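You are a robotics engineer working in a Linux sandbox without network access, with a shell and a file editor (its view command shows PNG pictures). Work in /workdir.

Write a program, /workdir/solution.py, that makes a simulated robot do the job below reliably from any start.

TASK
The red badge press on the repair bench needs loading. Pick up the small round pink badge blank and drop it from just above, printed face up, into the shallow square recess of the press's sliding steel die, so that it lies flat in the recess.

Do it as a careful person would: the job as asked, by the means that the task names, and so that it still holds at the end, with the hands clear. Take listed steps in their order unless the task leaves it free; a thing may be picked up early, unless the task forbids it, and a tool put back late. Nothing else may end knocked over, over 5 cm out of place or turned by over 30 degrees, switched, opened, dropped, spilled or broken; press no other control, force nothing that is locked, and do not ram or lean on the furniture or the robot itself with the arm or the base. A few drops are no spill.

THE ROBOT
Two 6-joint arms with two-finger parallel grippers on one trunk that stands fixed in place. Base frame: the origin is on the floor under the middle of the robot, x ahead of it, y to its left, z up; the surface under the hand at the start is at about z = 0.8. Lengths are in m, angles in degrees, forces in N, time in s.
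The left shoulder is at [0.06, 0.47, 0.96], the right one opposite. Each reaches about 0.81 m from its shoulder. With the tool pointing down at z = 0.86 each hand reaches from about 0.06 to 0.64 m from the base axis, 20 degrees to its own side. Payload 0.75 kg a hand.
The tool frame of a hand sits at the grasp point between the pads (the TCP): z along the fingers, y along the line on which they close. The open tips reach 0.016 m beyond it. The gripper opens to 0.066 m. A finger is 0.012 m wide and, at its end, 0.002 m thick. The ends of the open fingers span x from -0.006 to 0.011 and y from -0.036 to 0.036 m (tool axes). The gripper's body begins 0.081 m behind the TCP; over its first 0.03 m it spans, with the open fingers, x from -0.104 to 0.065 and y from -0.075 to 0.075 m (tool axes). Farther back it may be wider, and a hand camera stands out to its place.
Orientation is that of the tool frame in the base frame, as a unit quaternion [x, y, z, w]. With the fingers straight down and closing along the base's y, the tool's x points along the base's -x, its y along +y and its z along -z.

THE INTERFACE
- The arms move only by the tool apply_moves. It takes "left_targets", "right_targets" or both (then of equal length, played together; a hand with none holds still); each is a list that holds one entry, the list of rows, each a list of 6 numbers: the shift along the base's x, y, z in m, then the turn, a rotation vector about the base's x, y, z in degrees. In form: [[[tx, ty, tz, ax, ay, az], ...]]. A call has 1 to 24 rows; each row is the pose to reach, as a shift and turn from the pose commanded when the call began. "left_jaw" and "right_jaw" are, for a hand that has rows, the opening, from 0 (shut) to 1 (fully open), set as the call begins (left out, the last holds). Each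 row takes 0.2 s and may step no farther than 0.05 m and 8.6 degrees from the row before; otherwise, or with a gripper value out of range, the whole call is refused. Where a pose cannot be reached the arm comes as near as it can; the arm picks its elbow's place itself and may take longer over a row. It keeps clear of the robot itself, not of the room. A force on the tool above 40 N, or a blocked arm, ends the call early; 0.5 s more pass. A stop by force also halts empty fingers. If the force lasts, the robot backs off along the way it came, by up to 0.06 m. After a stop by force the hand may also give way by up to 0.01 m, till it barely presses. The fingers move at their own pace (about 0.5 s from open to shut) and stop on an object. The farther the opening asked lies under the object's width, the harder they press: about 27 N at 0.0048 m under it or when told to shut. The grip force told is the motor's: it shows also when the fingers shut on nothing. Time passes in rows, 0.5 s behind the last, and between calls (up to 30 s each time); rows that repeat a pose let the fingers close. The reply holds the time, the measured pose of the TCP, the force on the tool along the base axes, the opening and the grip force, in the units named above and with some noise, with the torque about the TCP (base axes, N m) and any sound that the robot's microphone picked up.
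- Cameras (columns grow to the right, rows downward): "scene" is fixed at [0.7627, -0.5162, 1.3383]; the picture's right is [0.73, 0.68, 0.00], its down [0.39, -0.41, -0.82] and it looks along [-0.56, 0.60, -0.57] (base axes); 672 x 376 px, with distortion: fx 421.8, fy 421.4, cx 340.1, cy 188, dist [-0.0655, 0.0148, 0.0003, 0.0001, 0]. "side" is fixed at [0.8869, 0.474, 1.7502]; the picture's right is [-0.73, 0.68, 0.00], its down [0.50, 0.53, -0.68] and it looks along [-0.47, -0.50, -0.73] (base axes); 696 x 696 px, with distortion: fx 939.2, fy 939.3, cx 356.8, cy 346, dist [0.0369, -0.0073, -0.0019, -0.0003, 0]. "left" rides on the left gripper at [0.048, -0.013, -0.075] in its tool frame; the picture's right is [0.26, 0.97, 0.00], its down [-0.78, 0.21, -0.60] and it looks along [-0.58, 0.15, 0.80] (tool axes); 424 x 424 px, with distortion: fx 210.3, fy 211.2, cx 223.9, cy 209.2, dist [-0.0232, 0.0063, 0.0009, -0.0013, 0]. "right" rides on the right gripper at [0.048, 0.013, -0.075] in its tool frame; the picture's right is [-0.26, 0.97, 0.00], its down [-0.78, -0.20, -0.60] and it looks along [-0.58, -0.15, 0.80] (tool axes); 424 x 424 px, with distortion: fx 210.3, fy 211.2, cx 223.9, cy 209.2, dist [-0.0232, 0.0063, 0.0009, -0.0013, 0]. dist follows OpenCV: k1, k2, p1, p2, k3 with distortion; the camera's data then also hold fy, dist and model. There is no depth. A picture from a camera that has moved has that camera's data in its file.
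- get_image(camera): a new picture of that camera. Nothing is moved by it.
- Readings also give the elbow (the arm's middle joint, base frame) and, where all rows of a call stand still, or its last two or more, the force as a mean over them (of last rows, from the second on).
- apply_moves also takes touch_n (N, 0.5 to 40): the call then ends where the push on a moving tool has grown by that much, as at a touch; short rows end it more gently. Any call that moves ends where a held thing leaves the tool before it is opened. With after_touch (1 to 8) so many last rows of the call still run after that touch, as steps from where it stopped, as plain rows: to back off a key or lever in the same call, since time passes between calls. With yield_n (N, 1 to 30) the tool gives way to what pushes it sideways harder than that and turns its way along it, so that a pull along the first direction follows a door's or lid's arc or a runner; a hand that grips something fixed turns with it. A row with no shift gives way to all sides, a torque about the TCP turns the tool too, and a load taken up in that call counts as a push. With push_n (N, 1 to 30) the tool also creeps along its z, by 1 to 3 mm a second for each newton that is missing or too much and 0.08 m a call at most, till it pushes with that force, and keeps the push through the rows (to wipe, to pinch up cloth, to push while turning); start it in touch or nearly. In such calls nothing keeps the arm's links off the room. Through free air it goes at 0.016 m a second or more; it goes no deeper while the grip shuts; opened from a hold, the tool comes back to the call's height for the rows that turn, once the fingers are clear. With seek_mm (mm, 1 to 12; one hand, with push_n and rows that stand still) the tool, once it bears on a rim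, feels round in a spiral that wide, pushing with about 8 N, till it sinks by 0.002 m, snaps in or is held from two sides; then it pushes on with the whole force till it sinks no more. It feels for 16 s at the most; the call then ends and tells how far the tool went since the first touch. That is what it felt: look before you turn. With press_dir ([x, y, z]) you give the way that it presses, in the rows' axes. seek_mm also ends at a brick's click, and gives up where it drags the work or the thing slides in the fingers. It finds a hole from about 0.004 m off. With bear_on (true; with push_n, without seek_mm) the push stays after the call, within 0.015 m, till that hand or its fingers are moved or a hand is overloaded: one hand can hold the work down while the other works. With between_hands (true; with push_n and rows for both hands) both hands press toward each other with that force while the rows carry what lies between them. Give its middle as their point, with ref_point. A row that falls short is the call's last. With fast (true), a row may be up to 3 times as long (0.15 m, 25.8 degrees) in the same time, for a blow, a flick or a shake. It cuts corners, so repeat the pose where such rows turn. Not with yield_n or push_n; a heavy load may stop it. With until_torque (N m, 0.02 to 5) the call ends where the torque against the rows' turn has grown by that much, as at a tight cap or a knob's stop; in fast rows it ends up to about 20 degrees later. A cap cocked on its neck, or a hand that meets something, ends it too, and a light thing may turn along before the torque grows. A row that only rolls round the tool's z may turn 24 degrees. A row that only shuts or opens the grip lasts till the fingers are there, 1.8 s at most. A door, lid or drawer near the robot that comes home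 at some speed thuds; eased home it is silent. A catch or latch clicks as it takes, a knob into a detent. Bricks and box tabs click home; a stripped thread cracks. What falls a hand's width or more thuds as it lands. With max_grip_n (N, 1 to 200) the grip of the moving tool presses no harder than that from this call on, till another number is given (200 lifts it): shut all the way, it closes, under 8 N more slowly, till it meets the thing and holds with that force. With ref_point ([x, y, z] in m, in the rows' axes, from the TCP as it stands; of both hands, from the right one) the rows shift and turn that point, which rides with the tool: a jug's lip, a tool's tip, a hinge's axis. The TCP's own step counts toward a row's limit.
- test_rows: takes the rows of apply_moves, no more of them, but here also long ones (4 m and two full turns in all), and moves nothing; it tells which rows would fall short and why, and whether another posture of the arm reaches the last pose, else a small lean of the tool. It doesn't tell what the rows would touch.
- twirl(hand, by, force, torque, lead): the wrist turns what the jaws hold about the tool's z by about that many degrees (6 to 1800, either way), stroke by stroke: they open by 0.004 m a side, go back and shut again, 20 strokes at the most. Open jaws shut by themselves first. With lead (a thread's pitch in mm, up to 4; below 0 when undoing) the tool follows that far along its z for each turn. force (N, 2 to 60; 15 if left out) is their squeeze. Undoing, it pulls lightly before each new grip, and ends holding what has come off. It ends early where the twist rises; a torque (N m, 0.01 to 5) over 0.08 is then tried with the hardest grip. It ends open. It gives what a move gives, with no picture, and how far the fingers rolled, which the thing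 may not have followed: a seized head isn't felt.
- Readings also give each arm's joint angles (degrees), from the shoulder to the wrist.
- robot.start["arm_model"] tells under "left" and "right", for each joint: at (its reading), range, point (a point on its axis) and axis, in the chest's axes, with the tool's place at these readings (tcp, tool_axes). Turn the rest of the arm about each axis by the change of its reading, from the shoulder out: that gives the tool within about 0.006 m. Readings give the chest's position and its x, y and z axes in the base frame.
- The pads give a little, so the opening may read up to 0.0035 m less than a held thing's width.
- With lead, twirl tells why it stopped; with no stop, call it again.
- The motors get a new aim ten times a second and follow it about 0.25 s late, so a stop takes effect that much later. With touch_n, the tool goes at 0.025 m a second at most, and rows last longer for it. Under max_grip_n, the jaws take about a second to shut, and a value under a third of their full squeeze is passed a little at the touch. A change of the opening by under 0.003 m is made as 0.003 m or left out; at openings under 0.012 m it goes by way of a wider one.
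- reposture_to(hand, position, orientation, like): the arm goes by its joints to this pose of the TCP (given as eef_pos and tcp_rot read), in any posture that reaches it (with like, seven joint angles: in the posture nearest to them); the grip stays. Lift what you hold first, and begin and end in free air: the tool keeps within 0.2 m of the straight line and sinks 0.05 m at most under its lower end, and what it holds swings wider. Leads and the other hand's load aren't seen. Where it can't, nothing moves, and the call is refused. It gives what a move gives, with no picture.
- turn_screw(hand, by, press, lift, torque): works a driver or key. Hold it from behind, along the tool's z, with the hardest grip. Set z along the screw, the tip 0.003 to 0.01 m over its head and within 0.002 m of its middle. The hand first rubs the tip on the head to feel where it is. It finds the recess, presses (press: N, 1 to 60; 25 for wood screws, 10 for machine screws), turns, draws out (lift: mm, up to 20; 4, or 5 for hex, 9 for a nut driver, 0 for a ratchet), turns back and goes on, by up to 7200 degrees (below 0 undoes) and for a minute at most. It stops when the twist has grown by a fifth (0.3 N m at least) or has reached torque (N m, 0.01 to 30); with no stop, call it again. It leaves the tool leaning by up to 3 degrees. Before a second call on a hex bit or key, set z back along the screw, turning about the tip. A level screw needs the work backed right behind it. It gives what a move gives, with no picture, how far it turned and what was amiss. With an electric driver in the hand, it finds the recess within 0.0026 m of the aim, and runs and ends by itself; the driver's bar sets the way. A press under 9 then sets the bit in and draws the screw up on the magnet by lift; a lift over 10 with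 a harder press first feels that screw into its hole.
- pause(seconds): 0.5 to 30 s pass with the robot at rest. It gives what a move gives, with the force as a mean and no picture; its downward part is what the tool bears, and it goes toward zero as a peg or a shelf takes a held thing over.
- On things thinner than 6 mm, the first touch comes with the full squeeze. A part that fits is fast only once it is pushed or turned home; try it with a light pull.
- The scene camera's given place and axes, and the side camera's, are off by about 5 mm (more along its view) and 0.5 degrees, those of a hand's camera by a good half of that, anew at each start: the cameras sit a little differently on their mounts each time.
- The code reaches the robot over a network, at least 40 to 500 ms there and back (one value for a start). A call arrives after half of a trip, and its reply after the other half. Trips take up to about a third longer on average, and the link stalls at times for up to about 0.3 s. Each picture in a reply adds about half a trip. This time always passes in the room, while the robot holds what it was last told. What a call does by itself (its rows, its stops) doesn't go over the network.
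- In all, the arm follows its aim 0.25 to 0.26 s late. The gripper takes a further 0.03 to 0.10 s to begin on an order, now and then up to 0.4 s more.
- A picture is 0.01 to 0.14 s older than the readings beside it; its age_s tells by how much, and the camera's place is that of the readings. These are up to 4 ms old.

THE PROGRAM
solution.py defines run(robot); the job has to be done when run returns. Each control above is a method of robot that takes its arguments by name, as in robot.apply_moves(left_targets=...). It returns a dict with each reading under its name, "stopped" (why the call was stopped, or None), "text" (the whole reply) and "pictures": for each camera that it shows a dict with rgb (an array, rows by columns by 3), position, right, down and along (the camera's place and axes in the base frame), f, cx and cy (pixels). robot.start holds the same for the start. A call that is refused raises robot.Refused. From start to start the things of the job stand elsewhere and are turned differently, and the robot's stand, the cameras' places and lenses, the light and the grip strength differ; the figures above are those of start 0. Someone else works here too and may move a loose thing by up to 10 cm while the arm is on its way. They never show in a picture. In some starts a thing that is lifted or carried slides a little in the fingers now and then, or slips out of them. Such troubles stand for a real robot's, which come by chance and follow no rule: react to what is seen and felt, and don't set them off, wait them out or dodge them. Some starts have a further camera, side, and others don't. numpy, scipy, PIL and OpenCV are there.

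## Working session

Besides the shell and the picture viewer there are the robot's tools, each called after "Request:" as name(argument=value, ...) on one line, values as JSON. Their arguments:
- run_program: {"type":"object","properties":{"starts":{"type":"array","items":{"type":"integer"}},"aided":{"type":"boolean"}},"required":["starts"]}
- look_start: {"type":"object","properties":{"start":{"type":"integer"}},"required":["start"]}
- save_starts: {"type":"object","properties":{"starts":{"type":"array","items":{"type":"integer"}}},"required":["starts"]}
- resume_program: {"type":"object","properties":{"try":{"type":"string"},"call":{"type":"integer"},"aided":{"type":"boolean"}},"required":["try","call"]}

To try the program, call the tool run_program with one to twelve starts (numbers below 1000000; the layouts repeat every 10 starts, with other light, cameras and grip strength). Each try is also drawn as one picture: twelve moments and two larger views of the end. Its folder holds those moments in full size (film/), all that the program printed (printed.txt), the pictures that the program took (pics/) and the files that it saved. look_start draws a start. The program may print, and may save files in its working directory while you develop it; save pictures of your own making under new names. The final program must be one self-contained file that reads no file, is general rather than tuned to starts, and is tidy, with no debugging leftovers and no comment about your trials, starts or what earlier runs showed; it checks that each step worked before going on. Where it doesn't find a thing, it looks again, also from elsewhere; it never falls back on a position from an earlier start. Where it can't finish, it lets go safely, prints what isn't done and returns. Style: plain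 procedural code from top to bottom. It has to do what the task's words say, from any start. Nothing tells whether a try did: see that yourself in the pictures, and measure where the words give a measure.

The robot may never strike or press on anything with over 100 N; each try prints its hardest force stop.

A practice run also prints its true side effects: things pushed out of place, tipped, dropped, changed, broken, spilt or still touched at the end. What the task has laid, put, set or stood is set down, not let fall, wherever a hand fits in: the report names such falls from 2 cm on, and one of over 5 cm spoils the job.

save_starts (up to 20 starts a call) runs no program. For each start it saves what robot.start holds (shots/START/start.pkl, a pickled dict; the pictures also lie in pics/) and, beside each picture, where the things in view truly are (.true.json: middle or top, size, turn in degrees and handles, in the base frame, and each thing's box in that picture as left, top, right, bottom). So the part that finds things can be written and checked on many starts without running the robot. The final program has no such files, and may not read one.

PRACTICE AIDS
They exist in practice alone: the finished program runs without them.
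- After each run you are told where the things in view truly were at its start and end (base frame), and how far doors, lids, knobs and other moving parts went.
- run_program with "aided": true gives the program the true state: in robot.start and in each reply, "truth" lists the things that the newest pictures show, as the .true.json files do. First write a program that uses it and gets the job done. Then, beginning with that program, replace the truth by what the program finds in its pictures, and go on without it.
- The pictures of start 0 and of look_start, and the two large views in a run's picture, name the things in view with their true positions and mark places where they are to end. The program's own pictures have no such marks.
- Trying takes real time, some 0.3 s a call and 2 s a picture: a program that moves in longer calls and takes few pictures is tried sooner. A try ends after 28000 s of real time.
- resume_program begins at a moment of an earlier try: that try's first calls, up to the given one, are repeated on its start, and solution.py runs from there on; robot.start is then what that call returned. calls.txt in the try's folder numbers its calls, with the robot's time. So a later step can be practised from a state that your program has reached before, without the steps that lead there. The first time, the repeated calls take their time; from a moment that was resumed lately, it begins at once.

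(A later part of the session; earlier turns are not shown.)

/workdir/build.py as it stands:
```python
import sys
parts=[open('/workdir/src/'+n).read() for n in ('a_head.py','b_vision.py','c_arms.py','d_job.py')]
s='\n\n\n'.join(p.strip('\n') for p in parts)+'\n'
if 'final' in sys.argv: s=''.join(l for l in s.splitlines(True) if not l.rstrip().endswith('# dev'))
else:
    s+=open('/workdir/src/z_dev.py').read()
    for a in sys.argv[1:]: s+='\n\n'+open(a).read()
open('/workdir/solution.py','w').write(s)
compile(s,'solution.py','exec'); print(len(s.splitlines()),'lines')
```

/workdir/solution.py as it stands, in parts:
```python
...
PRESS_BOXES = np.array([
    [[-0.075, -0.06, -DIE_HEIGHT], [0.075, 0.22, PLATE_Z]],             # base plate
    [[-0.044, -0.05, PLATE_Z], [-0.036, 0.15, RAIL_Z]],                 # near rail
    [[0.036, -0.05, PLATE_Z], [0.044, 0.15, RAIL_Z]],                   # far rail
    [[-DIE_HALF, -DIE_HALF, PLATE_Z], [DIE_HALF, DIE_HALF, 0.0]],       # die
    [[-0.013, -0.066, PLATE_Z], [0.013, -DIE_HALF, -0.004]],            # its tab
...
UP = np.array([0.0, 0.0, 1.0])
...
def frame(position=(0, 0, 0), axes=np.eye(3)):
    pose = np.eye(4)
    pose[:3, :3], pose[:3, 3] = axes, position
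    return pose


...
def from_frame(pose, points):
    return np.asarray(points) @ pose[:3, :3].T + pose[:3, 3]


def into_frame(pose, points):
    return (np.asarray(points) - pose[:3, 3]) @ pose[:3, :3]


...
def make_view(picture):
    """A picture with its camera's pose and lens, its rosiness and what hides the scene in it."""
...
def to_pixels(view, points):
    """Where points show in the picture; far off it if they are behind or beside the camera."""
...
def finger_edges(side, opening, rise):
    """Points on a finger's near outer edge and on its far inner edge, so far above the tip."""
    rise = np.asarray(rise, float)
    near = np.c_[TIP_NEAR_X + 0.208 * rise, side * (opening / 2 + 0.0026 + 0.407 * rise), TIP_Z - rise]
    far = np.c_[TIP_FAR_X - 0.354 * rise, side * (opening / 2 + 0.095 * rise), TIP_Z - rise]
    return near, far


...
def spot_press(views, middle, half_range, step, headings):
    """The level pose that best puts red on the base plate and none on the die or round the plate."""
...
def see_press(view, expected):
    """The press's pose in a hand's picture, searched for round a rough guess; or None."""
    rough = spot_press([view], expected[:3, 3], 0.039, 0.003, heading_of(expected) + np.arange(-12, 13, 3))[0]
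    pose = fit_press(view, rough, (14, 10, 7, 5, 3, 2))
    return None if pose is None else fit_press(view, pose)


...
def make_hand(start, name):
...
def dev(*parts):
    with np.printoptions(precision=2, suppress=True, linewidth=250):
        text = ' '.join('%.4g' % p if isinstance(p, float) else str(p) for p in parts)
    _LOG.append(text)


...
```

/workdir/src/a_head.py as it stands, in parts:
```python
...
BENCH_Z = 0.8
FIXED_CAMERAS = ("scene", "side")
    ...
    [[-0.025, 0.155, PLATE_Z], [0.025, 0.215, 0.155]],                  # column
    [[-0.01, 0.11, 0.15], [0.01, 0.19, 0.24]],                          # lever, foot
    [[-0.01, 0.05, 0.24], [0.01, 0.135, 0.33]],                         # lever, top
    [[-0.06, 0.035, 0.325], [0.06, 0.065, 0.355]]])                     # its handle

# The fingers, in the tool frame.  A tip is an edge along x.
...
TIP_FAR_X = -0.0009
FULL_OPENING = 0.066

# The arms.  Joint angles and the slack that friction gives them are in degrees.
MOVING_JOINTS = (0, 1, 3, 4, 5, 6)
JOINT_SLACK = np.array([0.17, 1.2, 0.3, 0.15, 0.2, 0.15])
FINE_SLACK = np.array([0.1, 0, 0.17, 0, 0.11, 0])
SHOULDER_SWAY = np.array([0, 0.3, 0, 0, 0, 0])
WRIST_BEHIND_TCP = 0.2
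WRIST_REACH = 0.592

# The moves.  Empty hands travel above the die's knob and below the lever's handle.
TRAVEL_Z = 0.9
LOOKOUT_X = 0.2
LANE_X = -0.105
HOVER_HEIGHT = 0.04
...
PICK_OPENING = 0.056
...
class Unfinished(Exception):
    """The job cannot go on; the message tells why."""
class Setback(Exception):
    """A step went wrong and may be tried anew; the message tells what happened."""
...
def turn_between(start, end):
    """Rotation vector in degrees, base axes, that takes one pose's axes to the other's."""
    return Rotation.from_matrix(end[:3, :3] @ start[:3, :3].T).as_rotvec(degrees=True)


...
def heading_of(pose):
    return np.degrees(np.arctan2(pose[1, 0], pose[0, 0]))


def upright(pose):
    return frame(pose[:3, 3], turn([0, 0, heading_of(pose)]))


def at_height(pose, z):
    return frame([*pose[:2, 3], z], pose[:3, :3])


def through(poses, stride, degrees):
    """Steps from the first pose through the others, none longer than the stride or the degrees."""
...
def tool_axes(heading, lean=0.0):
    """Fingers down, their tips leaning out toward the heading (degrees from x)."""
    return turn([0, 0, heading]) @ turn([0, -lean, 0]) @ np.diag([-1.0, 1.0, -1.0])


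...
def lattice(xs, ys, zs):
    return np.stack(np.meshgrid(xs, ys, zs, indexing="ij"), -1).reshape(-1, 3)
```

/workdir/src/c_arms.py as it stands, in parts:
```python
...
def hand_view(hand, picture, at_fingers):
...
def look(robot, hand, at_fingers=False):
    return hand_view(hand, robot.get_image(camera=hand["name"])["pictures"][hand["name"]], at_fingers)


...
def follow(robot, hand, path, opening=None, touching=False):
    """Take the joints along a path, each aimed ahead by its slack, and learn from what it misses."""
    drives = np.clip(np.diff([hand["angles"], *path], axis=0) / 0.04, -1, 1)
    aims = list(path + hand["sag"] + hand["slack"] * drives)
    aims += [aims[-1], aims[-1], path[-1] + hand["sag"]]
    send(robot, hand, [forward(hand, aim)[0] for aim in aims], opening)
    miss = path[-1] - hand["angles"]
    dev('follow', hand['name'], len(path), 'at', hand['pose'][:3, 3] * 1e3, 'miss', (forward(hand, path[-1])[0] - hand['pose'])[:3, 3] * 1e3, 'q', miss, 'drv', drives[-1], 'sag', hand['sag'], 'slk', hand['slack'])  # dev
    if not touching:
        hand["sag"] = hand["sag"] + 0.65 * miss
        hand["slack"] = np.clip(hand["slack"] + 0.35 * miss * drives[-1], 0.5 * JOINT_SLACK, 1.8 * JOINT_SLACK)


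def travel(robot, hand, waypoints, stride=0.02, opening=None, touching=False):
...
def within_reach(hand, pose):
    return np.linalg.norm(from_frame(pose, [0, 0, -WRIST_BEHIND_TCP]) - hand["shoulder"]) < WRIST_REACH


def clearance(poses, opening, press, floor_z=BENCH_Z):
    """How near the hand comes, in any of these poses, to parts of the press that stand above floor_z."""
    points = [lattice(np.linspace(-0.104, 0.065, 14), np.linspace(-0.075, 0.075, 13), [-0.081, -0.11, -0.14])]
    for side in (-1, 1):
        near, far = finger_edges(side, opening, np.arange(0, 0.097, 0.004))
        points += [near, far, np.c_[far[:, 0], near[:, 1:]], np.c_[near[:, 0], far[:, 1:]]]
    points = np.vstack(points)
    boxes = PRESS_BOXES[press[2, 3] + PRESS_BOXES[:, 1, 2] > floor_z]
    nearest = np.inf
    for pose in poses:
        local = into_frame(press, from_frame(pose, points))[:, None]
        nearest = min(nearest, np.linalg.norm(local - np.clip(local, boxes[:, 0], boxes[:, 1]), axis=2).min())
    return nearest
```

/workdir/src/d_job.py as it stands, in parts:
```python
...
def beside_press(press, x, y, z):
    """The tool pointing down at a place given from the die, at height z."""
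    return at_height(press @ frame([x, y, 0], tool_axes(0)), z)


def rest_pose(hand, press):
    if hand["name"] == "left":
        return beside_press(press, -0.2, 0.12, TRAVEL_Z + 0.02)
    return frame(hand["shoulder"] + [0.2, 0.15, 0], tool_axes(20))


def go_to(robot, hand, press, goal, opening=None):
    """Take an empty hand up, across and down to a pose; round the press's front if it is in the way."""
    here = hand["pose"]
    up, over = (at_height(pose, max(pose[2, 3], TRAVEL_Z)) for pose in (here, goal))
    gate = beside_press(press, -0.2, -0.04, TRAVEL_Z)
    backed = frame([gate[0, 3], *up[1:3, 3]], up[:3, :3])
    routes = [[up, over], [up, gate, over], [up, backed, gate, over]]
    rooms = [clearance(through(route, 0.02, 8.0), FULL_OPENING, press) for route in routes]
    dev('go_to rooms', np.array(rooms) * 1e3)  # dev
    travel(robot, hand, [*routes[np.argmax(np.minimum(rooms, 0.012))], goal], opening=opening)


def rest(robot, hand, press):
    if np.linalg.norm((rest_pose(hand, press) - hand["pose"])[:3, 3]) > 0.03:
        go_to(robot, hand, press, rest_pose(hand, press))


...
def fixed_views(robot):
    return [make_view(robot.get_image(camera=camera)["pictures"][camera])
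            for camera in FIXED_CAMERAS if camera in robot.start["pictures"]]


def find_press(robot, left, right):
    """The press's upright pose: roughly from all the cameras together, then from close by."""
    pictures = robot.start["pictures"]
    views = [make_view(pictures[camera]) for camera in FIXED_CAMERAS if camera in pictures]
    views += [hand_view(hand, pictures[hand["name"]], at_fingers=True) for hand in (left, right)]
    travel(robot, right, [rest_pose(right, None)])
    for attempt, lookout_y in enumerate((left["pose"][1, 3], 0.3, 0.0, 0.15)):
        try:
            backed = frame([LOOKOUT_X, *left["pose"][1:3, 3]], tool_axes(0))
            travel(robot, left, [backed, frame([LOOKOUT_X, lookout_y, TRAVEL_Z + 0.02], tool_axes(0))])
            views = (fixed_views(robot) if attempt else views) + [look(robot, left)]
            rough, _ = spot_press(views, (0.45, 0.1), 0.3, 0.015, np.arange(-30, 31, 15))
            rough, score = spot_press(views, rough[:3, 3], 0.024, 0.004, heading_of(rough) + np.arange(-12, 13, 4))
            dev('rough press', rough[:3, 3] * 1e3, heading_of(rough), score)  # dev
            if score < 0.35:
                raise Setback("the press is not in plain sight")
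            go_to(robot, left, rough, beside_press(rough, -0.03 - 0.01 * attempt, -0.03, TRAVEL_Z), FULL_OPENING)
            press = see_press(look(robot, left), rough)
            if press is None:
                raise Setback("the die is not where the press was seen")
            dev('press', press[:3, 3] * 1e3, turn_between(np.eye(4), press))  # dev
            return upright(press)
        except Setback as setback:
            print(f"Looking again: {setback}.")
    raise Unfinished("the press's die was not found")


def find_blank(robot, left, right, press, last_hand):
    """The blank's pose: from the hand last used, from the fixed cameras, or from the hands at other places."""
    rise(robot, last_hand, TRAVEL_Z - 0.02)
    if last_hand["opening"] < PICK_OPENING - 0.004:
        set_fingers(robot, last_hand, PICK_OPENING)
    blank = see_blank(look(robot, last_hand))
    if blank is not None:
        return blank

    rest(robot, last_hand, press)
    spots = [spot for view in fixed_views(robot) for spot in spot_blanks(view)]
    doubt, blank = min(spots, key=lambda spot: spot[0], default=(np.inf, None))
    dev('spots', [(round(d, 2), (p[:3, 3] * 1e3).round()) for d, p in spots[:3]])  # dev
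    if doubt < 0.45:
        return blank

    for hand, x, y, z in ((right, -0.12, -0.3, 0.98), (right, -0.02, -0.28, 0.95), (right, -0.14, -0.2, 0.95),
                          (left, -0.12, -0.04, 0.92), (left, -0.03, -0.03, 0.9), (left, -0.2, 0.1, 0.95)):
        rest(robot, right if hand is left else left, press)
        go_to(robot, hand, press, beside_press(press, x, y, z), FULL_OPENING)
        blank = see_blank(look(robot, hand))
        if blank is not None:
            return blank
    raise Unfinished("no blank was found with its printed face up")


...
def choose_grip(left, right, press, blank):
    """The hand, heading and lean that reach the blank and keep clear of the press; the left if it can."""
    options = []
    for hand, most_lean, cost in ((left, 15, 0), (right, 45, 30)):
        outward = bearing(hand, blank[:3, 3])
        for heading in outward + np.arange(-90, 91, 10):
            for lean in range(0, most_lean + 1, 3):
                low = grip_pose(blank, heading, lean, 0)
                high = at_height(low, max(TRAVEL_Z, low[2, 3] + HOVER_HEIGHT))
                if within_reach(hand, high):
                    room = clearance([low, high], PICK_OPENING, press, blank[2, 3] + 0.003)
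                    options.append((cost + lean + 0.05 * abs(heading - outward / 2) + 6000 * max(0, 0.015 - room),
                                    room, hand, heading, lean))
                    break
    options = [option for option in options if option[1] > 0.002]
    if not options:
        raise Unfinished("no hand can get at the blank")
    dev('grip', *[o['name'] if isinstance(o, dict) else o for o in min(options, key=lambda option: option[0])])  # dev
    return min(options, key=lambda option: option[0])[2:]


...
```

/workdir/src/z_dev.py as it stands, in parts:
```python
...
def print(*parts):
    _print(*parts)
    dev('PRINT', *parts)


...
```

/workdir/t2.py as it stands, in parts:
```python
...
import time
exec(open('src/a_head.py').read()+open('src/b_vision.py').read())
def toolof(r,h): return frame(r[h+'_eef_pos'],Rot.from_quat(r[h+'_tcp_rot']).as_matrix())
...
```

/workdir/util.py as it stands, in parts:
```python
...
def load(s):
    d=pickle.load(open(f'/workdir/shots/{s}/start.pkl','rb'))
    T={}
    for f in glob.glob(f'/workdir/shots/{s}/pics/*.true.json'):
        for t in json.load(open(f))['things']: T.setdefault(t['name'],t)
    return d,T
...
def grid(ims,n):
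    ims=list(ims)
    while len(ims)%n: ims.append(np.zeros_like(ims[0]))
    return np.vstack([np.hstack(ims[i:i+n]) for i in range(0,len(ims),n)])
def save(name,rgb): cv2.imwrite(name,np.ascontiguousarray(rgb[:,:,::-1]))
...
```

Request:
save_starts(starts=[60,70,80,90,61,71,81,91,62,72,82,92,65,75,85,95,66,76,86,96])

```text
shots/60: start.pkl, pics/000_scene.true.json, pics/000_right.true.json, pics/000_left.true.json, pics/000_side.true.json
shots/70: start.pkl, pics/000_scene.true.json, pics/000_right.true.json, pics/000_left.true.json, pics/000_side.true.json
shots/80: start.pkl, pics/000_scene.true.json, pics/000_right.true.json, pics/000_left.true.json, pics/000_side.true.json
shots/90: start.pkl, pics/000_scene.true.json, pics/000_right.true.json, pics/000_left.true.json, pics/000_side.true.json
shots/61: start.pkl, pics/000_scene.true.json, pics/000_right.true.json, pics/000_left.true.json, pics/000_side.true.json
shots/71: start.pkl, pics/000_scene.true.json, pics/000_right.true.json, pics/000_left.true.json, pics/000_side.true.json
shots/81: start.pkl, pics/000_scene.true.json, pics/000_right.true.json, pics/000_left.true.json, pics/000_side.true.json
shots/91: start.pkl, pics/000_scene.true.json, pics/000_right.true.json, pics/000_left.true.json, pics/000_side.true.json
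shots/62: start.pkl, pics/000_scene.true.json, pics/000_right.true.json, pics/000_left.true.json, pics/000_side.true.json
shots/72: start.pkl, pics/000_scene.true.json, pics/000_right.true.json, pics/000_left.true.json, pics/000_side.true.json
shots/82: start.pkl, pics/000_scene.true.json, pics/000_right.true.json, pics/000_left.true.json, pics/000_side.true.json
shots/92: start.pkl, pics/000_scene.true.json, pics/000_right.true.json, pics/000_left.true.json, pics/000_side.true.json
shots/65: start.pkl, pics/000_scene.true.json, pics/000_right.true.json, pics/000_left.true.json, pics/000_side.true.json
shots/75: start.pkl, pics/000_scene.true.json, pics/000_right.true.json, pics/000_left.true.json, pics/000_side.true.json
shots/85: start.pkl, pics/000_scene.true.json, pics/000_right.true.json, pics/000_left.true.json, pics/000_side.true.json
shots/95: start.pkl, pics/000_scene.true.json, pics/000_right.true.json, pics/000_left.true.json, pics/000_side.true.json
shots/66: start.pkl, pics/000_scene.true.json, pics/000_right.true.json, pics/000_left.true.json, pics/000_side.true.json
shots/76: start.pkl, pics/000_scene.true.json, pics/000_right.true.json, pics/000_left.true.json, pics/000_side.true.json
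shots/86: start.pkl, pics/000_scene.true.json, pics/000_right.true.json, pics/000_left.true.json, pics/000_side.true.json
shots/96: start.pkl, pics/000_scene.true.json, pics/000_right.true.json, pics/000_left.true.json, pics/000_side.true.json
```

```bash
cd /workdir; python - <<'EOF'
from util import *
import os
L=[];R=[]
for s in range(100):
    if not os.path.exists(f'shots/{s}/start.pkl'): continue
    d,T=load(s); c=np.array(T['badge press die cup']['top'])
    l=((np.array(d['left_eef_pos'])-c)*1000).round(); r=np.array(d['right_eef_pos'])
    L.append(l);R.append(r)
    if l[0]>-60 or l[1]>110 or l[1]<-40 or r[1]<-0.3 or r[1]-c[1]>-0.17 or r[0]>0.4 or 'side' not in d['pictures']: print(s,'L-cup',l,'R',r,'R-cup y %.3f'%(r[1]-c[1]),list(d['pictures']))
print(np.min(L,0),np.max(L,0),np.min(R,0),np.max(R,0))
d,T=load(27); m=d['arm_model']['left']
for k in m: print(k,m[k])
for k in ('badge press lever','badge press','soldering iron'): print(T.get(k))
EOF
```

```text
13 L-cup [-51. 105. 214.] R [ 0.33   -0.1289  0.9923] R-cup y -0.239 ['scene', 'right', 'left', 'side']
14 L-cup [-114.  125.  184.] R [ 0.333  -0.1192  1.037 ] R-cup y -0.229 ['scene', 'right', 'left', 'side']
17 L-cup [-55. 159. 259.] R [ 0.2863 -0.0453  1.0384] R-cup y -0.205 ['scene', 'right', 'left', 'side']
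23 L-cup [-62. 123. 180.] R [ 0.3377 -0.1059  0.992 ] R-cup y -0.216 ['scene', 'right', 'left', 'side']
24 L-cup [-159.   77.  260.] R [ 0.3483 -0.6893  0.986 ] R-cup y -0.799 ['scene', 'right', 'left', 'side']
27 L-cup [ 59. 156. 200.] R [ 0.3441 -0.0825  0.9913] R-cup y -0.242 ['scene', 'right', 'left', 'side']
47 L-cup [-60. 149. 213.] R [ 0.2855 -0.0484  1.0434] R-cup y -0.208 ['scene', 'right', 'left', 'side']
59 L-cup [-119.   29.  158.] R [ 0.4233 -0.2719  1.023 ] R-cup y -0.332 ['scene', 'right', 'left', 'side']
62 L-cup [-71.  -7. 159.] R [ 0.4203 -0.228   0.9929] R-cup y -0.338 ['scene', 'right', 'left', 'side']
65 L-cup [ 49. 147. 231.] R [ 0.323  -0.1453  1.0509] R-cup y -0.255 ['scene', 'right', 'left', 'side']
67 L-cup [-45. 114. 224.] R [ 0.2816 -0.0685  1.0571] R-cup y -0.229 ['scene', 'right', 'left', 'side']
71 L-cup [ 68. 156. 184.] R [ 0.3344 -0.1162  0.9931] R-cup y -0.226 ['scene', 'right', 'left', 'side']
72 L-cup [-140.   -4.  245.] R [ 0.4159 -0.2555  1.0259] R-cup y -0.365 ['scene', 'right', 'left', 'side']
89 L-cup [-180.   17.  214.] R [ 0.4265 -0.2802  1.0208] R-cup y -0.340 ['scene', 'right', 'left', 'side']
93 L-cup [-63. 123. 177.] R [ 0.3445 -0.0819  0.9911] R-cup y -0.192 ['scene', 'right', 'left', 'side']
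94 L-cup [-44. 135. 204.] R [ 0.3399 -0.0973  0.992 ] R-cup y -0.207 ['scene', 'right', 'left', 'side']
99 L-cup [-179.    9.  217.] R [ 0.4128 -0.2873  1.041 ] R-cup y -0.347 ['scene', 'right', 'left', 'side']
[-198.  -38.  155.] [ 68. 159. 286.] [ 0.2605 -0.6893  0.986 ] [ 0.4265 -0.0453  1.1108]
at [20.56, 16.03, 0.0, 73.13, 0.07, 91.68, 20.46]
range [[-175.0, 175.0], [-104.0, 70.0], [0.0, 0.0], [2.0, 178.0], [-175.0, 175.0], [-105.0, 126.0], [-175.0, 175.0]]
point [[0.06, 0.47, -0.0481], [0.06, 0.47, 0.0], [0.06, 0.47, 0.0], [0.1912, 0.4208, 0.2719], [0.3784, 0.3506, 0.2748], [0.472, 0.3154, 0.2762], [0.4705, 0.3159, 0.1715]]
axis [[0.0, 0.0, -1.0], [0.3512, 0.9363, 0.0], [0.0, 0.0, 0.0], [0.3512, 0.9363, 0.0], [-0.9362, 0.3512, -0.0145], [0.3512, 0.9363, -0.0012], [0.0143, -0.0041, 0.9999]]
slides [False, False, False, False, False, False, False]
tcp [0.4692, 0.3163, 0.0765]
tool_axes [[-0.9999, 0.001, 0.0135], [0.001, 1.0, 0.0041], [-0.0135, 0.0041, -0.9999]]
{'name': 'badge press lever', 'centre': [0.41, 0.239, 1.139], 'handles': [[0.41, 0.21, 1.18]], 'moves': 'turns', 'axis': [1.0, 0.0, 0.0], 'pivot': [0.41, 0.342, 0.99], 'now': -0.0, 'shut_open': [0.0, 55.0], 'box': [595, -14, 716, 204]}
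{'name': 'badge press', 'centre': [0.41, 0.24, 0.895], 'size': [0.15, 0.28, 0.19], 'yaw': 0.0, 'tilt': 0, 'foot_top_z': [0.8, 0.99], 'box': [429, 184, 715, 575]}
{'name': 'soldering iron', 'centre': [0.792, 0.27, 0.902], 'size': [0.018, 0.018, 0.18], 'yaw': -90.0, 'tilt': 1, 'foot_top_z': [0.812, 0.992]}
```

```bash
cd /workdir && python build.py >/dev/null && cat > t7.py <<'EOF'
from util import *
exec(open('solution.py').read())
import itertools
def boxlines(lo,hi):
    c=np.array(list(itertools.product(*zip(lo,hi))))
    return [(c[i],c[j]) for i in range(8) for j in range(i) if bin(i^j).count('1')==1]
def drawbox(im,V,T,lo,hi,col,M):
    for a,b in boxlines(lo,hi):
        p=to_pixels(V,from_frame(T,np.array([a,b]))); p=p@M[:,:2].T+M[:,2]
        cv2.line(im,tuple(np.rint(p[0]).astype(int)),tuple(np.rint(p[1]).astype(int)),col,1,cv2.LINE_AA)
ims=[]
for s,cam in ((27,'side'),(65,'side'),(71,'scene'),(17,'side'),(0,'side'),(47,'scene')):
    d,T=load(s); c=np.array(T['badge press die cup']['top']); P=frame(c+[0,0,0.003])
    V=make_view(d['pictures'][cam]); H=make_hand(d,'left')
    ctr=to_pixels(V,from_frame(H['pose'],[0.03,-0.03,-0.11])); h=0.21*V['lens'][0,0]/into_frame(V['pose'],H['pose'][:3,3])[2]*1.15; out=420
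    M=np.array([[out/(2*h),0,out/2-ctr[0]*out/(2*h)],[0,out/(2*h),out/2-ctr[1]*out/(2*h)]])
    im=cv2.warpAffine((255*(V['rgb']/255)**0.6).astype(np.uint8),M,(out,out),flags=cv2.INTER_CUBIC)
    for lo,hi in PRESS_BOXES[[7,10]]: drawbox(im,V,P,lo,hi,(255,255,0),M)
    drawbox(im,V,H['pose'],[-0.035,-0.075,-0.11],[0.035,0.075,-0.081],(0,255,0),M)
    drawbox(im,V,H['pose'],[-0.104,-0.025,-0.135],[-0.035,0.025,-0.081],(0,255,255),M)
    w=from_frame(H['pose'],[0,0,-0.2]); e=np.array(d['left_elbow']); ax=(e-w)/np.linalg.norm(e-w); y=np.cross(UP,ax); y/=np.linalg.norm(y)
    drawbox(im,V,frame(w,np.c_[ax,y,np.cross(ax,y)]),[-0.02,-0.04,-0.02],[0.3,0.04,0.02],(255,0,255),M)
    ims.append(im)
save('m_a.png',grid(ims,3))
EOF
python t7.py
```

```text
(no output)
```

View /workdir/m_a.png

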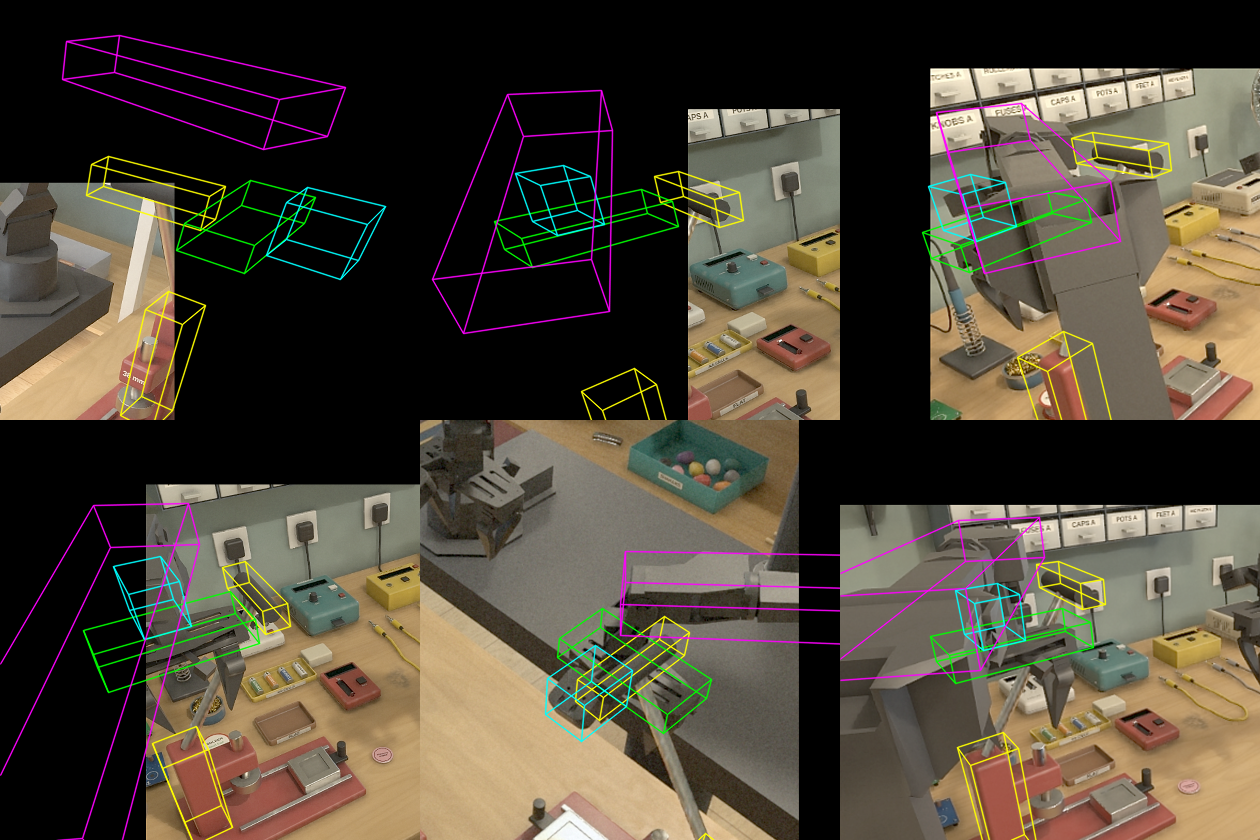

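```bash
cd /workdir && cp -r src src_bak1 && python - <<'EOF'
p='src/a_head.py'; s=open(p).read()
s=s.replace('''    [[-0.01, 0.11, 0.15], [0.01, 0.19, 0.24]],                          # lever, foot
    [[-0.01, 0.05, 0.24], [0.01, 0.135, 0.33]],                         # lever, top
    [[-0.06, 0.035, 0.325], [0.06, 0.065, 0.355]]])                     # its handle
''','''    *np.linspace([[-0.008, 0.17, 0.136], [0.008, 0.194, 0.164]],        # lever, in steps
                 [[-0.008, 0.038, 0.326], [0.008, 0.062, 0.354]], 10),
    [[-0.058, 0.035, 0.325], [0.058, 0.065, 0.355]]])                   # its handle
''')
s=s.replace('''FULL_OPENING = 0.066
''','''FULL_OPENING = 0.066

# The rest of the hand, as balls (x, y, z, radius) in the tool frame.
HAND_BALLS = np.vstack([
    np.linspace([-0.017, -0.058, -0.097, 0.02], [-0.017, 0.058, -0.097, 0.02], 9),    # the fingers' rail
    np.linspace([0.017, -0.058, -0.097, 0.02], [0.017, 0.058, -0.097, 0.02], 9),
    np.linspace([-0.08, 0, -0.108, 0.03], [0.042, 0, -0.09, 0.03], 9),                # camera mounts
    np.linspace([0, 0, -0.115, 0.035], [0, 0, -0.2, 0.035], 6)])                      # wrist
''')
s=s.replace("WRIST_REACH = 0.592\n","WRIST_REACH = 0.592\nLINK_LENGTH = 0.303\nFOREARM_RADIUS = 0.03\n").replace("LOOKOUT_X = 0.2\n","")
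open(p,'w').write(s)

p='src/c_arms.py'; s=open(p).read()
s=s[:s.index('def clearance')]+'''def forearm_balls(hand, pose):
    wrist = from_frame(pose, [0, 0, -WRIST_BEHIND_TCP])
    span = wrist - hand["shoulder"]
    upward = np.cross(span, np.cross(UP, span))
    bulge = np.sqrt(max(0.0, LINK_LENGTH ** 2 - span @ span / 4))
    elbow = wrist - span / 2 + bulge * upward / np.linalg.norm(upward)
    return np.linspace([*wrist, FOREARM_RADIUS], [*elbow, FOREARM_RADIUS], 20)


def clearances(hand, poses, opening, press, floor_z=BENCH_Z):
    """How near the hand and forearm come, in each pose, to parts of the press that stand above floor_z."""
    points = []
    for side in (-1, 1):
        near, far = finger_edges(side, opening, 0.096 * np.linspace(0, 1, 14) ** 1.5)
        points += [near, far, np.c_[far[:, 0], near[:, 1:]], np.c_[near[:, 0], far[:, 1:]]]
    parts = np.vstack([np.pad(np.vstack(points), ((0, 0), (0, 1))), HAND_BALLS])
    boxes = PRESS_BOXES[press[2, 3] + PRESS_BOXES[:, 1, 2] > floor_z]
    nearest = []
    for pose in poses:
        balls = np.vstack([np.c_[from_frame(pose, parts[:, :3]), parts[:, 3]], forearm_balls(hand, pose)])
        local = into_frame(press, balls[:, :3])[:, None]
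        distances = np.linalg.norm(local - np.clip(local, boxes[:, 0], boxes[:, 1]), axis=2)
        nearest.append((distances - balls[:, 3:]).min())
    return np.array(nearest)
'''
s=s.replace('''    miss = path[-1] - hand["angles"]
''','''    miss = np.clip(path[-1] - hand["angles"], -1.7, 1.7)
''')
open(p,'w').write(s)

p='src/d_job.py'; s=open(p).read()
old=s[s.index('def go_to'):s.index('def rest(')]
new='''def plan_route(hand, press, goal):
    """A way up, across and down to a pose that is short and keeps well clear of the press."""
    up, over = (at_height(pose, max(pose[2, 3], TRAVEL_Z)) for pose in (hand["pose"], goal))
    gate = beside_press(press, -0.2, -0.04, TRAVEL_Z)
    routes = [[up, over], [up, gate, over]]
    for sidestep in lattice(0, [0, -0.08, 0.06, 0.12], [0, 0.05]):
        aside = frame(sidestep) @ up
        backed = frame([gate[0, 3], *aside[1:3, 3]], up[:3, :3])
        if within_reach(hand, aside):
            routes += [[up, aside, backed, over], [up, aside, backed, gate, over]]
    costs = [np.sum(1 + 50 * np.exp(-clearances(hand, through(route, 0.012, 8.0), FULL_OPENING, press) / 0.01))
             for route in routes]
    return [*routes[np.argmin(costs)], goal]


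def go_to(robot, hand, press, goal, opening=None):
    route = plan_route(hand, press, goal)
    dev('go_to', len(route), 'room', clearances(hand, through([hand['pose'], *route], 0.01, 8.0), hand['opening'], press).min() * 1e3)  # dev
    travel(robot, hand, route, opening=opening)


'''
s=s.replace(old,new)
old=s[s.index('def find_press'):s.index('def find_blank')]
new='''def place_press(views):
    """The press's rough pose from several pictures together."""
    rough, _ = spot_press(views, (0.45, 0.1), 0.3, 0.015, np.arange(-30, 31, 15))
    rough, score = spot_press(views, rough[:3, 3], 0.024, 0.004, heading_of(rough) + np.arange(-12, 13, 4))
    dev('rough press', rough[:3, 3] * 1e3, heading_of(rough), score)  # dev
    if score < 0.3:
        raise Setback("the press is not in plain sight")
    return rough


def find_press(robot, left, right):
    """The press's upright pose.  The left hand may start close to its lever, and waits till it is placed."""
    pictures = robot.start["pictures"]
    views = [make_view(pictures[camera]) for camera in FIXED_CAMERAS if camera in pictures]
    views += [hand_view(hand, pictures[hand["name"]], at_fingers=True) for hand in (left, right)]
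    for attempt in range(4):
        try:
            if attempt:
                lookout = right["shoulder"] + [0.15 + 0.05 * attempt, 0.25, 0.02]
                travel(robot, right, [frame(lookout, tool_axes(80, 25))])
                views = fixed_views(robot) + [look(robot, hand) for hand in (left, right)]
            rough = place_press(views)
            rest(robot, right, rough)
            rest(robot, left, rough)
            rough = place_press(views + [look(robot, left)])
            go_to(robot, left, rough, beside_press(rough, -0.04, -0.035 - 0.005 * attempt, TRAVEL_Z), FULL_OPENING)
            press = see_press(look(robot, left), rough)
            if press is None:
                raise Setback("the die is not where the press was seen")
            dev('press', press[:3, 3] * 1e3, turn_between(np.eye(4), press))  # dev
            return upright(press)
        except Setback as setback:
            print(f"Looking again: {setback}.")
    raise Unfinished("the press's die was not found")


'''
s=s.replace(old,new)
s=s.replace("room = clearance([low, high], PICK_OPENING, press, blank[2, 3] + 0.003)","room = clearances(hand, [low, high], PICK_OPENING, press, blank[2, 3] + 0.003).min()")
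open(p,'w').write(s)
EOF
python build.py && cat > t8.py <<'EOF'
from util import *
import os,time,sys
exec(open('solution.py').read())
from multiprocessing import Pool
def one(s):
    if not os.path.exists(f'shots/{s}/start.pkl'): return None
    d,T=load(s); c=np.array(T['badge press die cup']['top']); P=frame(c+[0,0,0.003])
    L,R=make_hand(d,'left'),make_hand(d,'right'); pic=d['pictures']
    F=[make_view(pic[k]) for k in FIXED_CAMERAS]; Hs=[hand_view(h,pic[h['name']],True) for h in (L,R)]
    res=[]
    for views in (F+Hs,F[:1]+Hs):
        r,_=spot_press(views,(0.45,0.1),0.3,0.015,np.arange(-30,31,15)); r,sc=spot_press(views,r[:3,3],0.024,0.004,heading_of(r)+np.arange(-12,13,4))
        res.append((r,sc))
    rng=np.random.default_rng(s); worst=9; t=time.time(); kinds=set()
    c0=clearances(L,[L['pose']],0.066,P)[0]
    for k in range(8):
        r=res[k%2][0]
        if k>1: r=frame(np.r_[rng.normal(0,0.01,2),rng.normal(0,0.004)])@r
        route=plan_route(L,r,rest_pose(L,r)); cl=clearances(L,through([L['pose'],*route],0.005,8),0.066,P)
        worst=min(worst,cl.min()); kinds.add((len(route),*((route[1]-route[0])[1:3,3].round(2).tolist() if len(route)>4 else ())))
    return s,[((r[:2,3]-c[:2])*1e3).round().tolist()+[round(heading_of(r)),round(sc,2)] for r,sc in res],c0,worst,kinds,(time.time()-t)/8
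if __name__=='__main__':
    out=[o for o in Pool(os.cpu_count()).map(one,range(100)) if o]
    for s,e,c0,w,kinds,t in out:
        if w<c0-0.002 or c0<0.012 or max(abs(x) for r in e for x in r[:2])>20 or min(r[3] for r in e)<0.36: print(s,e,'start %.0f worst %.0f'%(c0*1e3,w*1e3),kinds)
    E=np.array([o[1] for o in out]); print('err sd',E[...,:3].std(0),'max',abs(E[...,:3]).max(0),'min score',E[...,3].min(0),'t',np.mean([o[5] for o in out]))
    print('start clearance pct',np.percentile([o[2] for o in out],[0,10,50,90])*1e3)
EOF
nproc; time python t8.py
```

```text
1010 lines
2
0 [[-1.0, -10.0, 0, np.float64(0.62)], [-1.0, -6.0, 0, np.float64(0.58)]] start 5 worst 5 {(4,)}
4 [[1.0, -6.0, 0, np.float64(0.61)], [5.0, -10.0, 0, np.float64(0.61)]] start 10 worst 10 {(3,)}
5 [[-9.0, -2.0, 0, np.float64(0.61)], [-9.0, -14.0, 0, np.float64(0.58)]] start -7 worst -7 {(4,), (5, -0.08, 0.0)}
6 [[-1.0, -3.0, 0, np.float64(0.61)], [-1.0, -6.0, 0, np.float64(0.53)]] start -4 worst -4 {(5, -0.08, 0.0)}
7 [[6.0, 0.0, 0, np.float64(0.54)], [6.0, 4.0, 0, np.float64(0.5)]] start 1 worst 1 {(5, 0.0, 0.05), (5, 0.06, 0.05)}
10 [[-1.0, -2.0, 0, np.float64(0.65)], [-1.0, -6.0, 0, np.float64(0.55)]] start 9 worst 9 {(4,)}
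12 [[-1.0, -10.0, 0, np.float64(0.53)], [0.0, -10.0, 0, np.float64(0.39)]] start 12 worst 12 {(5, -0.08, 0.0)}
13 [[-1.0, 1.0, 0, np.float64(0.65)], [-1.0, 1.0, 0, np.float64(0.58)]] start -17 worst -17 {(5, 0.12, 0.0), (5, 0.06, 0.0)}
14 [[-3.0, -6.0, 0, np.float64(0.61)], [-6.0, -3.0, -4, np.float64(0.55)]] start 1 worst 1 {(5, 0.06, 0.05), (3,), (5, 0.06, 0.0)}
15 [[-6.0, -10.0, 0, np.float64(0.56)], [-2.0, -14.0, 4, np.float64(0.47)]] start -6 worst -6 {(4,)}
16 [[-1.0, -3.0, 0, np.float64(0.65)], [-1.0, -3.0, 0, np.float64(0.66)]] start -5 worst -5 {(4,)}
18 [[-1.0, -11.0, 0, np.float64(0.47)], [-2.0, -12.0, 0, np.float64(0.42)]] start -17 worst -17 {(5, 0.0, 0.05), (5, 0.06, 0.05)}
20 [[3.0, -6.0, 0, np.float64(0.61)], [-1.0, -10.0, 0, np.float64(0.61)]] start 11 worst 11 {(4,)}
21 [[-1.0, -15.0, 0, np.float64(0.43)], [-20.0, -14.0, -4, np.float64(0.5)]] start -4 worst -4 {(5, 0.12, 0.05), (5, 0.0, 0.05)}
22 [[-9.0, -7.0, 0, np.float64(0.54)], [-4.0, -6.0, 4, np.float64(0.47)]] start 5 worst 5 {(4,)}
23 [[-1.0, -2.0, 0, np.float64(0.62)], [-1.0, 1.0, 0, np.float64(0.56)]] start -19 worst -19 {(5, 0.12, 0.05), (5, 0.06, 0.05)}
24 [[1.0, 2.0, 0, np.float64(0.53)], [-3.0, -14.0, 0, np.float64(0.46)]] start -5 worst -5 {(5, 0.06, 0.05), (5, 0.06, 0.0)}
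26 [[-5.0, 1.0, 0, np.float64(0.71)], [-1.0, 5.0, 0, np.float64(0.67)]] start -9 worst -9 {(3,), (4,)}
27 [[2.0, -4.0, 0, np.float64(0.53)], [2.0, -4.0, 0, np.float64(0.43)]] start 11 worst 11 {(5, 0.12, 0.05)}
30 [[-5.0, -6.0, 0, np.float64(0.65)], [-5.0, 1.0, 0, np.float64(0.6)]] start -5 worst -5 {(4,), (5, -0.08, 0.0)}
31 [[-5.0, -6.0, 0, np.float64(0.62)], [-1.0, -6.0, 0, np.float64(0.53)]] start -2 worst -2 {(4,)}
33 [[-1.0, -6.0, 0, np.float64(0.7)], [-1.0, -6.0, 0, np.float64(0.64)]] start -2 worst -2 {(4,)}
34 [[1.0, 2.0, 0, np.float64(0.61)], [1.0, 2.0, 0, np.float64(0.53)]] start 6 worst 6 {(5, 0.06, 0.0), (5, 0.06, 0.05)}
35 [[-1.0, -14.0, 4, np.float64(0.58)], [-1.0, -14.0, 4, np.float64(0.55)]] start 1 worst 1 {(4,), (5, -0.08, 0.0)}
37 [[-1.0, 0.0, 0, np.float64(0.54)], [-1.0, -7.0, -3, np.float64(0.47)]] start 9 worst 9 {(3,), (4,)}
38 [[-1.0, -4.0, 0, np.float64(0.53)], [6.0, 4.0, -4, np.float64(0.44)]] start 1 worst 1 {(6, 0.0, 0.05), (5, 0.0, 0.05), (4,), (5, -0.08, 0.0)}
40 [[-5.0, -6.0, 0, np.float64(0.66)], [-5.0, -6.0, 0, np.float64(0.57)]] start 10 worst 10 {(4,)}
41 [[-1.0, -14.0, 0, np.float64(0.49)], [-8.0, -14.0, 0, np.float64(0.51)]] start -3 worst -3 {(5, -0.08, 0.0)}
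43 [[-5.0, 5.0, 0, np.float64(0.52)], [-5.0, 5.0, 0, np.float64(0.45)]] start -11 worst -11 {(5, 0.0, 0.05), (5, 0.06, 0.05)}
44 [[1.0, -6.0, 0, np.float64(0.6)], [5.0, 2.0, 0, np.float64(0.56)]] start 10 worst 10 {(3,)}
46 [[-1.0, -2.0, 0, np.float64(0.6)], [-1.0, -2.0, 0, np.float64(0.53)]] start -6 worst -6 {(4,)}
47 [[-1.0, -8.0, 0, np.float64(0.57)], [-1.0, 11.0, 0, np.float64(0.55)]] start 11 worst 11 {(5, 0.12, 0.05), (5, 0.12, 0.0), (5, 0.0, 0.0), (5, 0.06, 0.05)}
48 [[-1.0, 0.0, 0, np.float64(0.51)], [10.0, 8.0, 0, np.float64(0.48)]] start 26 worst 15 {(5, 0.0, 0.0), (5, -0.08, 0.0)}
50 [[-5.0, -3.0, 0, np.float64(0.63)], [-5.0, -3.0, 0, np.float64(0.58)]] start -7 worst -7 {(4,)}
51 [[7.0, -2.0, 4, np.float64(0.42)], [7.0, -2.0, 4, np.float64(0.4)]] start -6 worst -6 {(5, 0.0, 0.05), (5, 0.06, 0.05)}
53 [[6.0, -6.0, 0, np.float64(0.66)], [2.0, -6.0, 0, np.float64(0.61)]] start 12 worst 12 {(3,)}
54 [[1.0, -6.0, 0, np.float64(0.63)], [1.0, -10.0, 0, np.float64(0.55)]] start 33 worst 30 {(3,), (5, 0.0, 0.0)}
56 [[-1.0, 1.0, 0, np.float64(0.69)], [-1.0, 9.0, 0, np.float64(0.66)]] start 4 worst 4 {(5, -0.08, 0.0)}
58 [[-1.0, -4.0, 0, np.float64(0.45)], [6.0, 8.0, -4, np.float64(0.4)]] start -1 worst -1 {(4,)}
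61 [[-9.0, -10.0, 0, np.float64(0.58)], [3.0, -14.0, 0, np.float64(0.5)]] start 10 worst 10 {(5, -0.08, 0.0)}
62 [[-5.0, -6.0, 4, np.float64(0.51)], [-16.0, -6.0, 0, np.float64(0.52)]] start 6 worst 6 {(4,)}
63 [[-2.0, -2.0, -4, np.float64(0.57)], [10.0, -2.0, 0, np.float64(0.61)]] start -15 worst -15 {(5, 0.12, 0.05), (5, 0.0, 0.05), (5, 0.06, 0.05)}
64 [[1.0, 1.0, 0, np.float64(0.62)], [2.0, 1.0, 0, np.float64(0.58)]] start 37 worst 27 {(3,), (5, -0.08, 0.0)}
65 [[-5.0, -10.0, 0, np.float64(0.47)], [-5.0, -10.0, 0, np.float64(0.4)]] start 4 worst 4 {(5, 0.12, 0.05), (5, 0.12, 0.0), (5, 0.06, 0.05)}
66 [[-1.0, -6.0, 0, np.float64(0.58)], [-1.0, 13.0, 0, np.float64(0.51)]] start 11 worst 11 {(3,), (4,)}
67 [[3.0, -4.0, 0, np.float64(0.59)], [6.0, -7.0, -4, np.float64(0.48)]] start -13 worst -17 {(5, 0.12, 0.0), (5, 0.12, 0.05)}
68 [[-1.0, 8.0, 0, np.float64(0.48)], [10.0, 11.0, 0, np.float64(0.41)]] start 0 worst 0 {(5, 0.0, 0.05), (5, -0.08, 0.0)}
70 [[-5.0, -10.0, 0, np.float64(0.54)], [-5.0, -10.0, 0, np.float64(0.55)]] start 0 worst 0 {(4,)}
71 [[-13.0, -3.0, 0, np.float64(0.27)], [181.0, -253.0, 3, np.float64(0.28)]] start 6 worst -35 {(5, 0.12, 0.05), (3,)}
72 [[-1.0, -10.0, 0, np.float64(0.48)], [-12.0, -10.0, 0, np.float64(0.45)]] start 10 worst 10 {(5, -0.08, 0.0)}
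73 [[-1.0, 2.0, 0, np.float64(0.53)], [-1.0, 2.0, 0, np.float64(0.41)]] start -7 worst -7 {(5, 0.12, 0.0), (5, 0.06, 0.0)}
74 [[-3.0, -2.0, 0, np.float64(0.6)], [-3.0, -2.0, 0, np.float64(0.57)]] start -1 worst -1 {(3,)}
75 [[-5.0, -10.0, 0, np.float64(0.61)], [-9.0, -14.0, 0, np.float64(0.61)]] start -6 worst -6 {(4,), (5, -0.08, 0.0)}
76 [[-1.0, -3.0, 0, np.float64(0.63)], [-1.0, -10.0, 0, np.float64(0.58)]] start -7 worst -7 {(4,)}
78 [[-2.0, 4.0, 0, np.float64(0.5)], [6.0, 8.0, -4, np.float64(0.53)]] start -7 worst -7 {(4,)}
80 [[-5.0, 5.0, 0, np.float64(0.59)], [-5.0, -6.0, 0, np.float64(0.52)]] start -7 worst -7 {(3,), (4,)}
81 [[10.0, -14.0, 0, np.float64(0.55)], [2.0, -6.0, 0, np.float64(0.47)]] start -6 worst -6 {(3,), (4,)}
82 [[-1.0, -2.0, 4, np.float64(0.53)], [-9.0, -6.0, 0, np.float64(0.52)]] start 10 worst 10 {(4,)}
83 [[-1.0, 2.0, 0, np.float64(0.6)], [-1.0, 2.0, 0, np.float64(0.51)]] start -1 worst -1 {(5, 0.0, 0.05)}
84 [[1.0, 1.0, 0, np.float64(0.64)], [1.0, 1.0, 0, np.float64(0.63)]] start 5 worst 5 {(5, 0.06, 0.05)}
85 [[-1.0, -6.0, 0, np.float64(0.64)], [-5.0, -10.0, 0, np.float64(0.61)]] start -7 worst -7 {(4,)}
86 [[-1.0, -2.0, 0, np.float64(0.68)], [-1.0, -10.0, 0, np.float64(0.6)]] start -7 worst -7 {(4,)}
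87 [[3.0, 4.0, 0, np.float64(0.54)], [-2.0, -4.0, -4, np.float64(0.49)]] start -16 worst -16 {(5, 0.12, 0.0), (5, 0.12, 0.05)}
88 [[-2.0, -8.0, 0, np.float64(0.54)], [-2.0, -8.0, 0, np.float64(0.44)]] start 2 worst 2 {(5, 0.0, 0.05)}
91 [[3.0, -10.0, 0, np.float64(0.49)], [-9.0, -2.0, 0, np.float64(0.47)]] start 3 worst 3 {(5, -0.08, 0.0)}
92 [[-13.0, -10.0, -4, np.float64(0.52)], [-13.0, -6.0, 0, np.float64(0.42)]] start 11 worst 11 {(4,)}
93 [[3.0, -3.0, 0, np.float64(0.6)], [10.0, -10.0, 0, np.float64(0.57)]] start -21 worst -21 {(5, 0.06, 0.05), (5, 0.12, 0.05), (5, 0.06, 0.0)}
94 [[-3.0, -10.0, 0, np.float64(0.62)], [-3.0, -10.0, 0, np.float64(0.6)]] start -2 worst -2 {(5, 0.12, 0.05), (5, 0.0, 0.0), (5, 0.06, 0.05)}
95 [[-1.0, -10.0, 4, np.float64(0.44)], [14.0, -18.0, 0, np.float64(0.38)]] start 12 worst 12 {(5, 0.0, 0.0), (5, -0.08, 0.0)}
96 [[-1.0, -10.0, 0, np.float64(0.62)], [-1.0, -10.0, 0, np.float64(0.63)]] start 3 worst 3 {(4,)}
97 [[3.0, 4.0, 0, np.float64(0.5)], [2.0, 4.0, 0, np.float64(0.47)]] start -10 worst -10 {(5, 0.12, 0.0)}
98 [[2.0, -4.0, -4, np.float64(0.48)], [6.0, -4.0, -8, np.float64(0.43)]] start -17 worst -17 {(6, -0.08, 0.05), (5, 0.0, 0.05), (5, -0.08, 0.05)}
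err sd [[ 4.0443  5.0113  1.8837]
 [19.3051 25.6965  2.1636]] max [[ 13.  17.  11.]
 [181. 253.  12.]] min score [0.27 0.28] t 0.1740996717202543
start clearance pct [-21.4372  -9.1707   5.3866  24.7631]
real	1m33.527s
user	2m59.901s
sys	0m2.001s
```

```bash
cd /workdir && sed -i 's/if score < 0.3:/if score < 0.35:/' src/d_job.py && python build.py && cat > t9.py <<'EOF'
from util import *
exec(open('solution.py').read())
H={'shoulder':np.array([0.06,0.47,0.96])}
for cup in ((.41,.11),(.46,.11),(.41,.16),(.46,.06)):
    P=frame([*cup,0.84]); o=''
    for x,y,z in ((0,0,0.857),(0,0,0.87),(0,0,0.88),(-0.005,0,0.89),(-0.03,-0.03,0.9),(-0.04,-0.035,0.9),(-0.02,-0.01,0.885),(-0.07,0,0.868),(0,0,0.9),(-0.2,0.12,0.92)):
        pose=beside_press(P,x,y,z)
        b=forearm_balls(H,pose); l=into_frame(P,b[:,:3])[:,None]; B=PRESS_BOXES
        f=(np.linalg.norm(l-np.clip(l,B[:,0],B[:,1]),axis=2)-b[:,3:]).min()
        o+=' | %3.0f %3.0f'%(f*1e3,clearances(H,[pose],0.056,P,0.87)[0]*1e3)
    print(cup,o)
d,T=load(0); L=make_hand(d,'left'); print(forearm_balls(L,L['pose'])[-1],d['left_elbow'])
EOF
python t9.py
```

```text
1010 lines
(0.41, 0.11)  |  25  12 |  23  12 |  18  12 |  18  12 |  20  20 |  24  24 |  25  22 |  54  23 |  11  11 | 129  72
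(0.46, 0.11)  |  33  12 |  28  12 |  25  12 |  24  12 |  29  29 |  34  34 |  35  22 |  60  23 |  18  13 | 129  72
(0.41, 0.16)  |  28  12 |  22  12 |  16  12 |  12  12 |  16  16 |  21  21 |  20  20 |  51  23 |   4   4 | 129  72
(0.46, 0.06)  |  34  12 |  28  12 |  25  12 |  25  12 |  40  40 |  42  42 |  40  22 |  63  23 |  18  13 | 129  72
[0.153  0.3484 1.2215 0.03  ] [0.1551, 0.3462, 1.2228]
```

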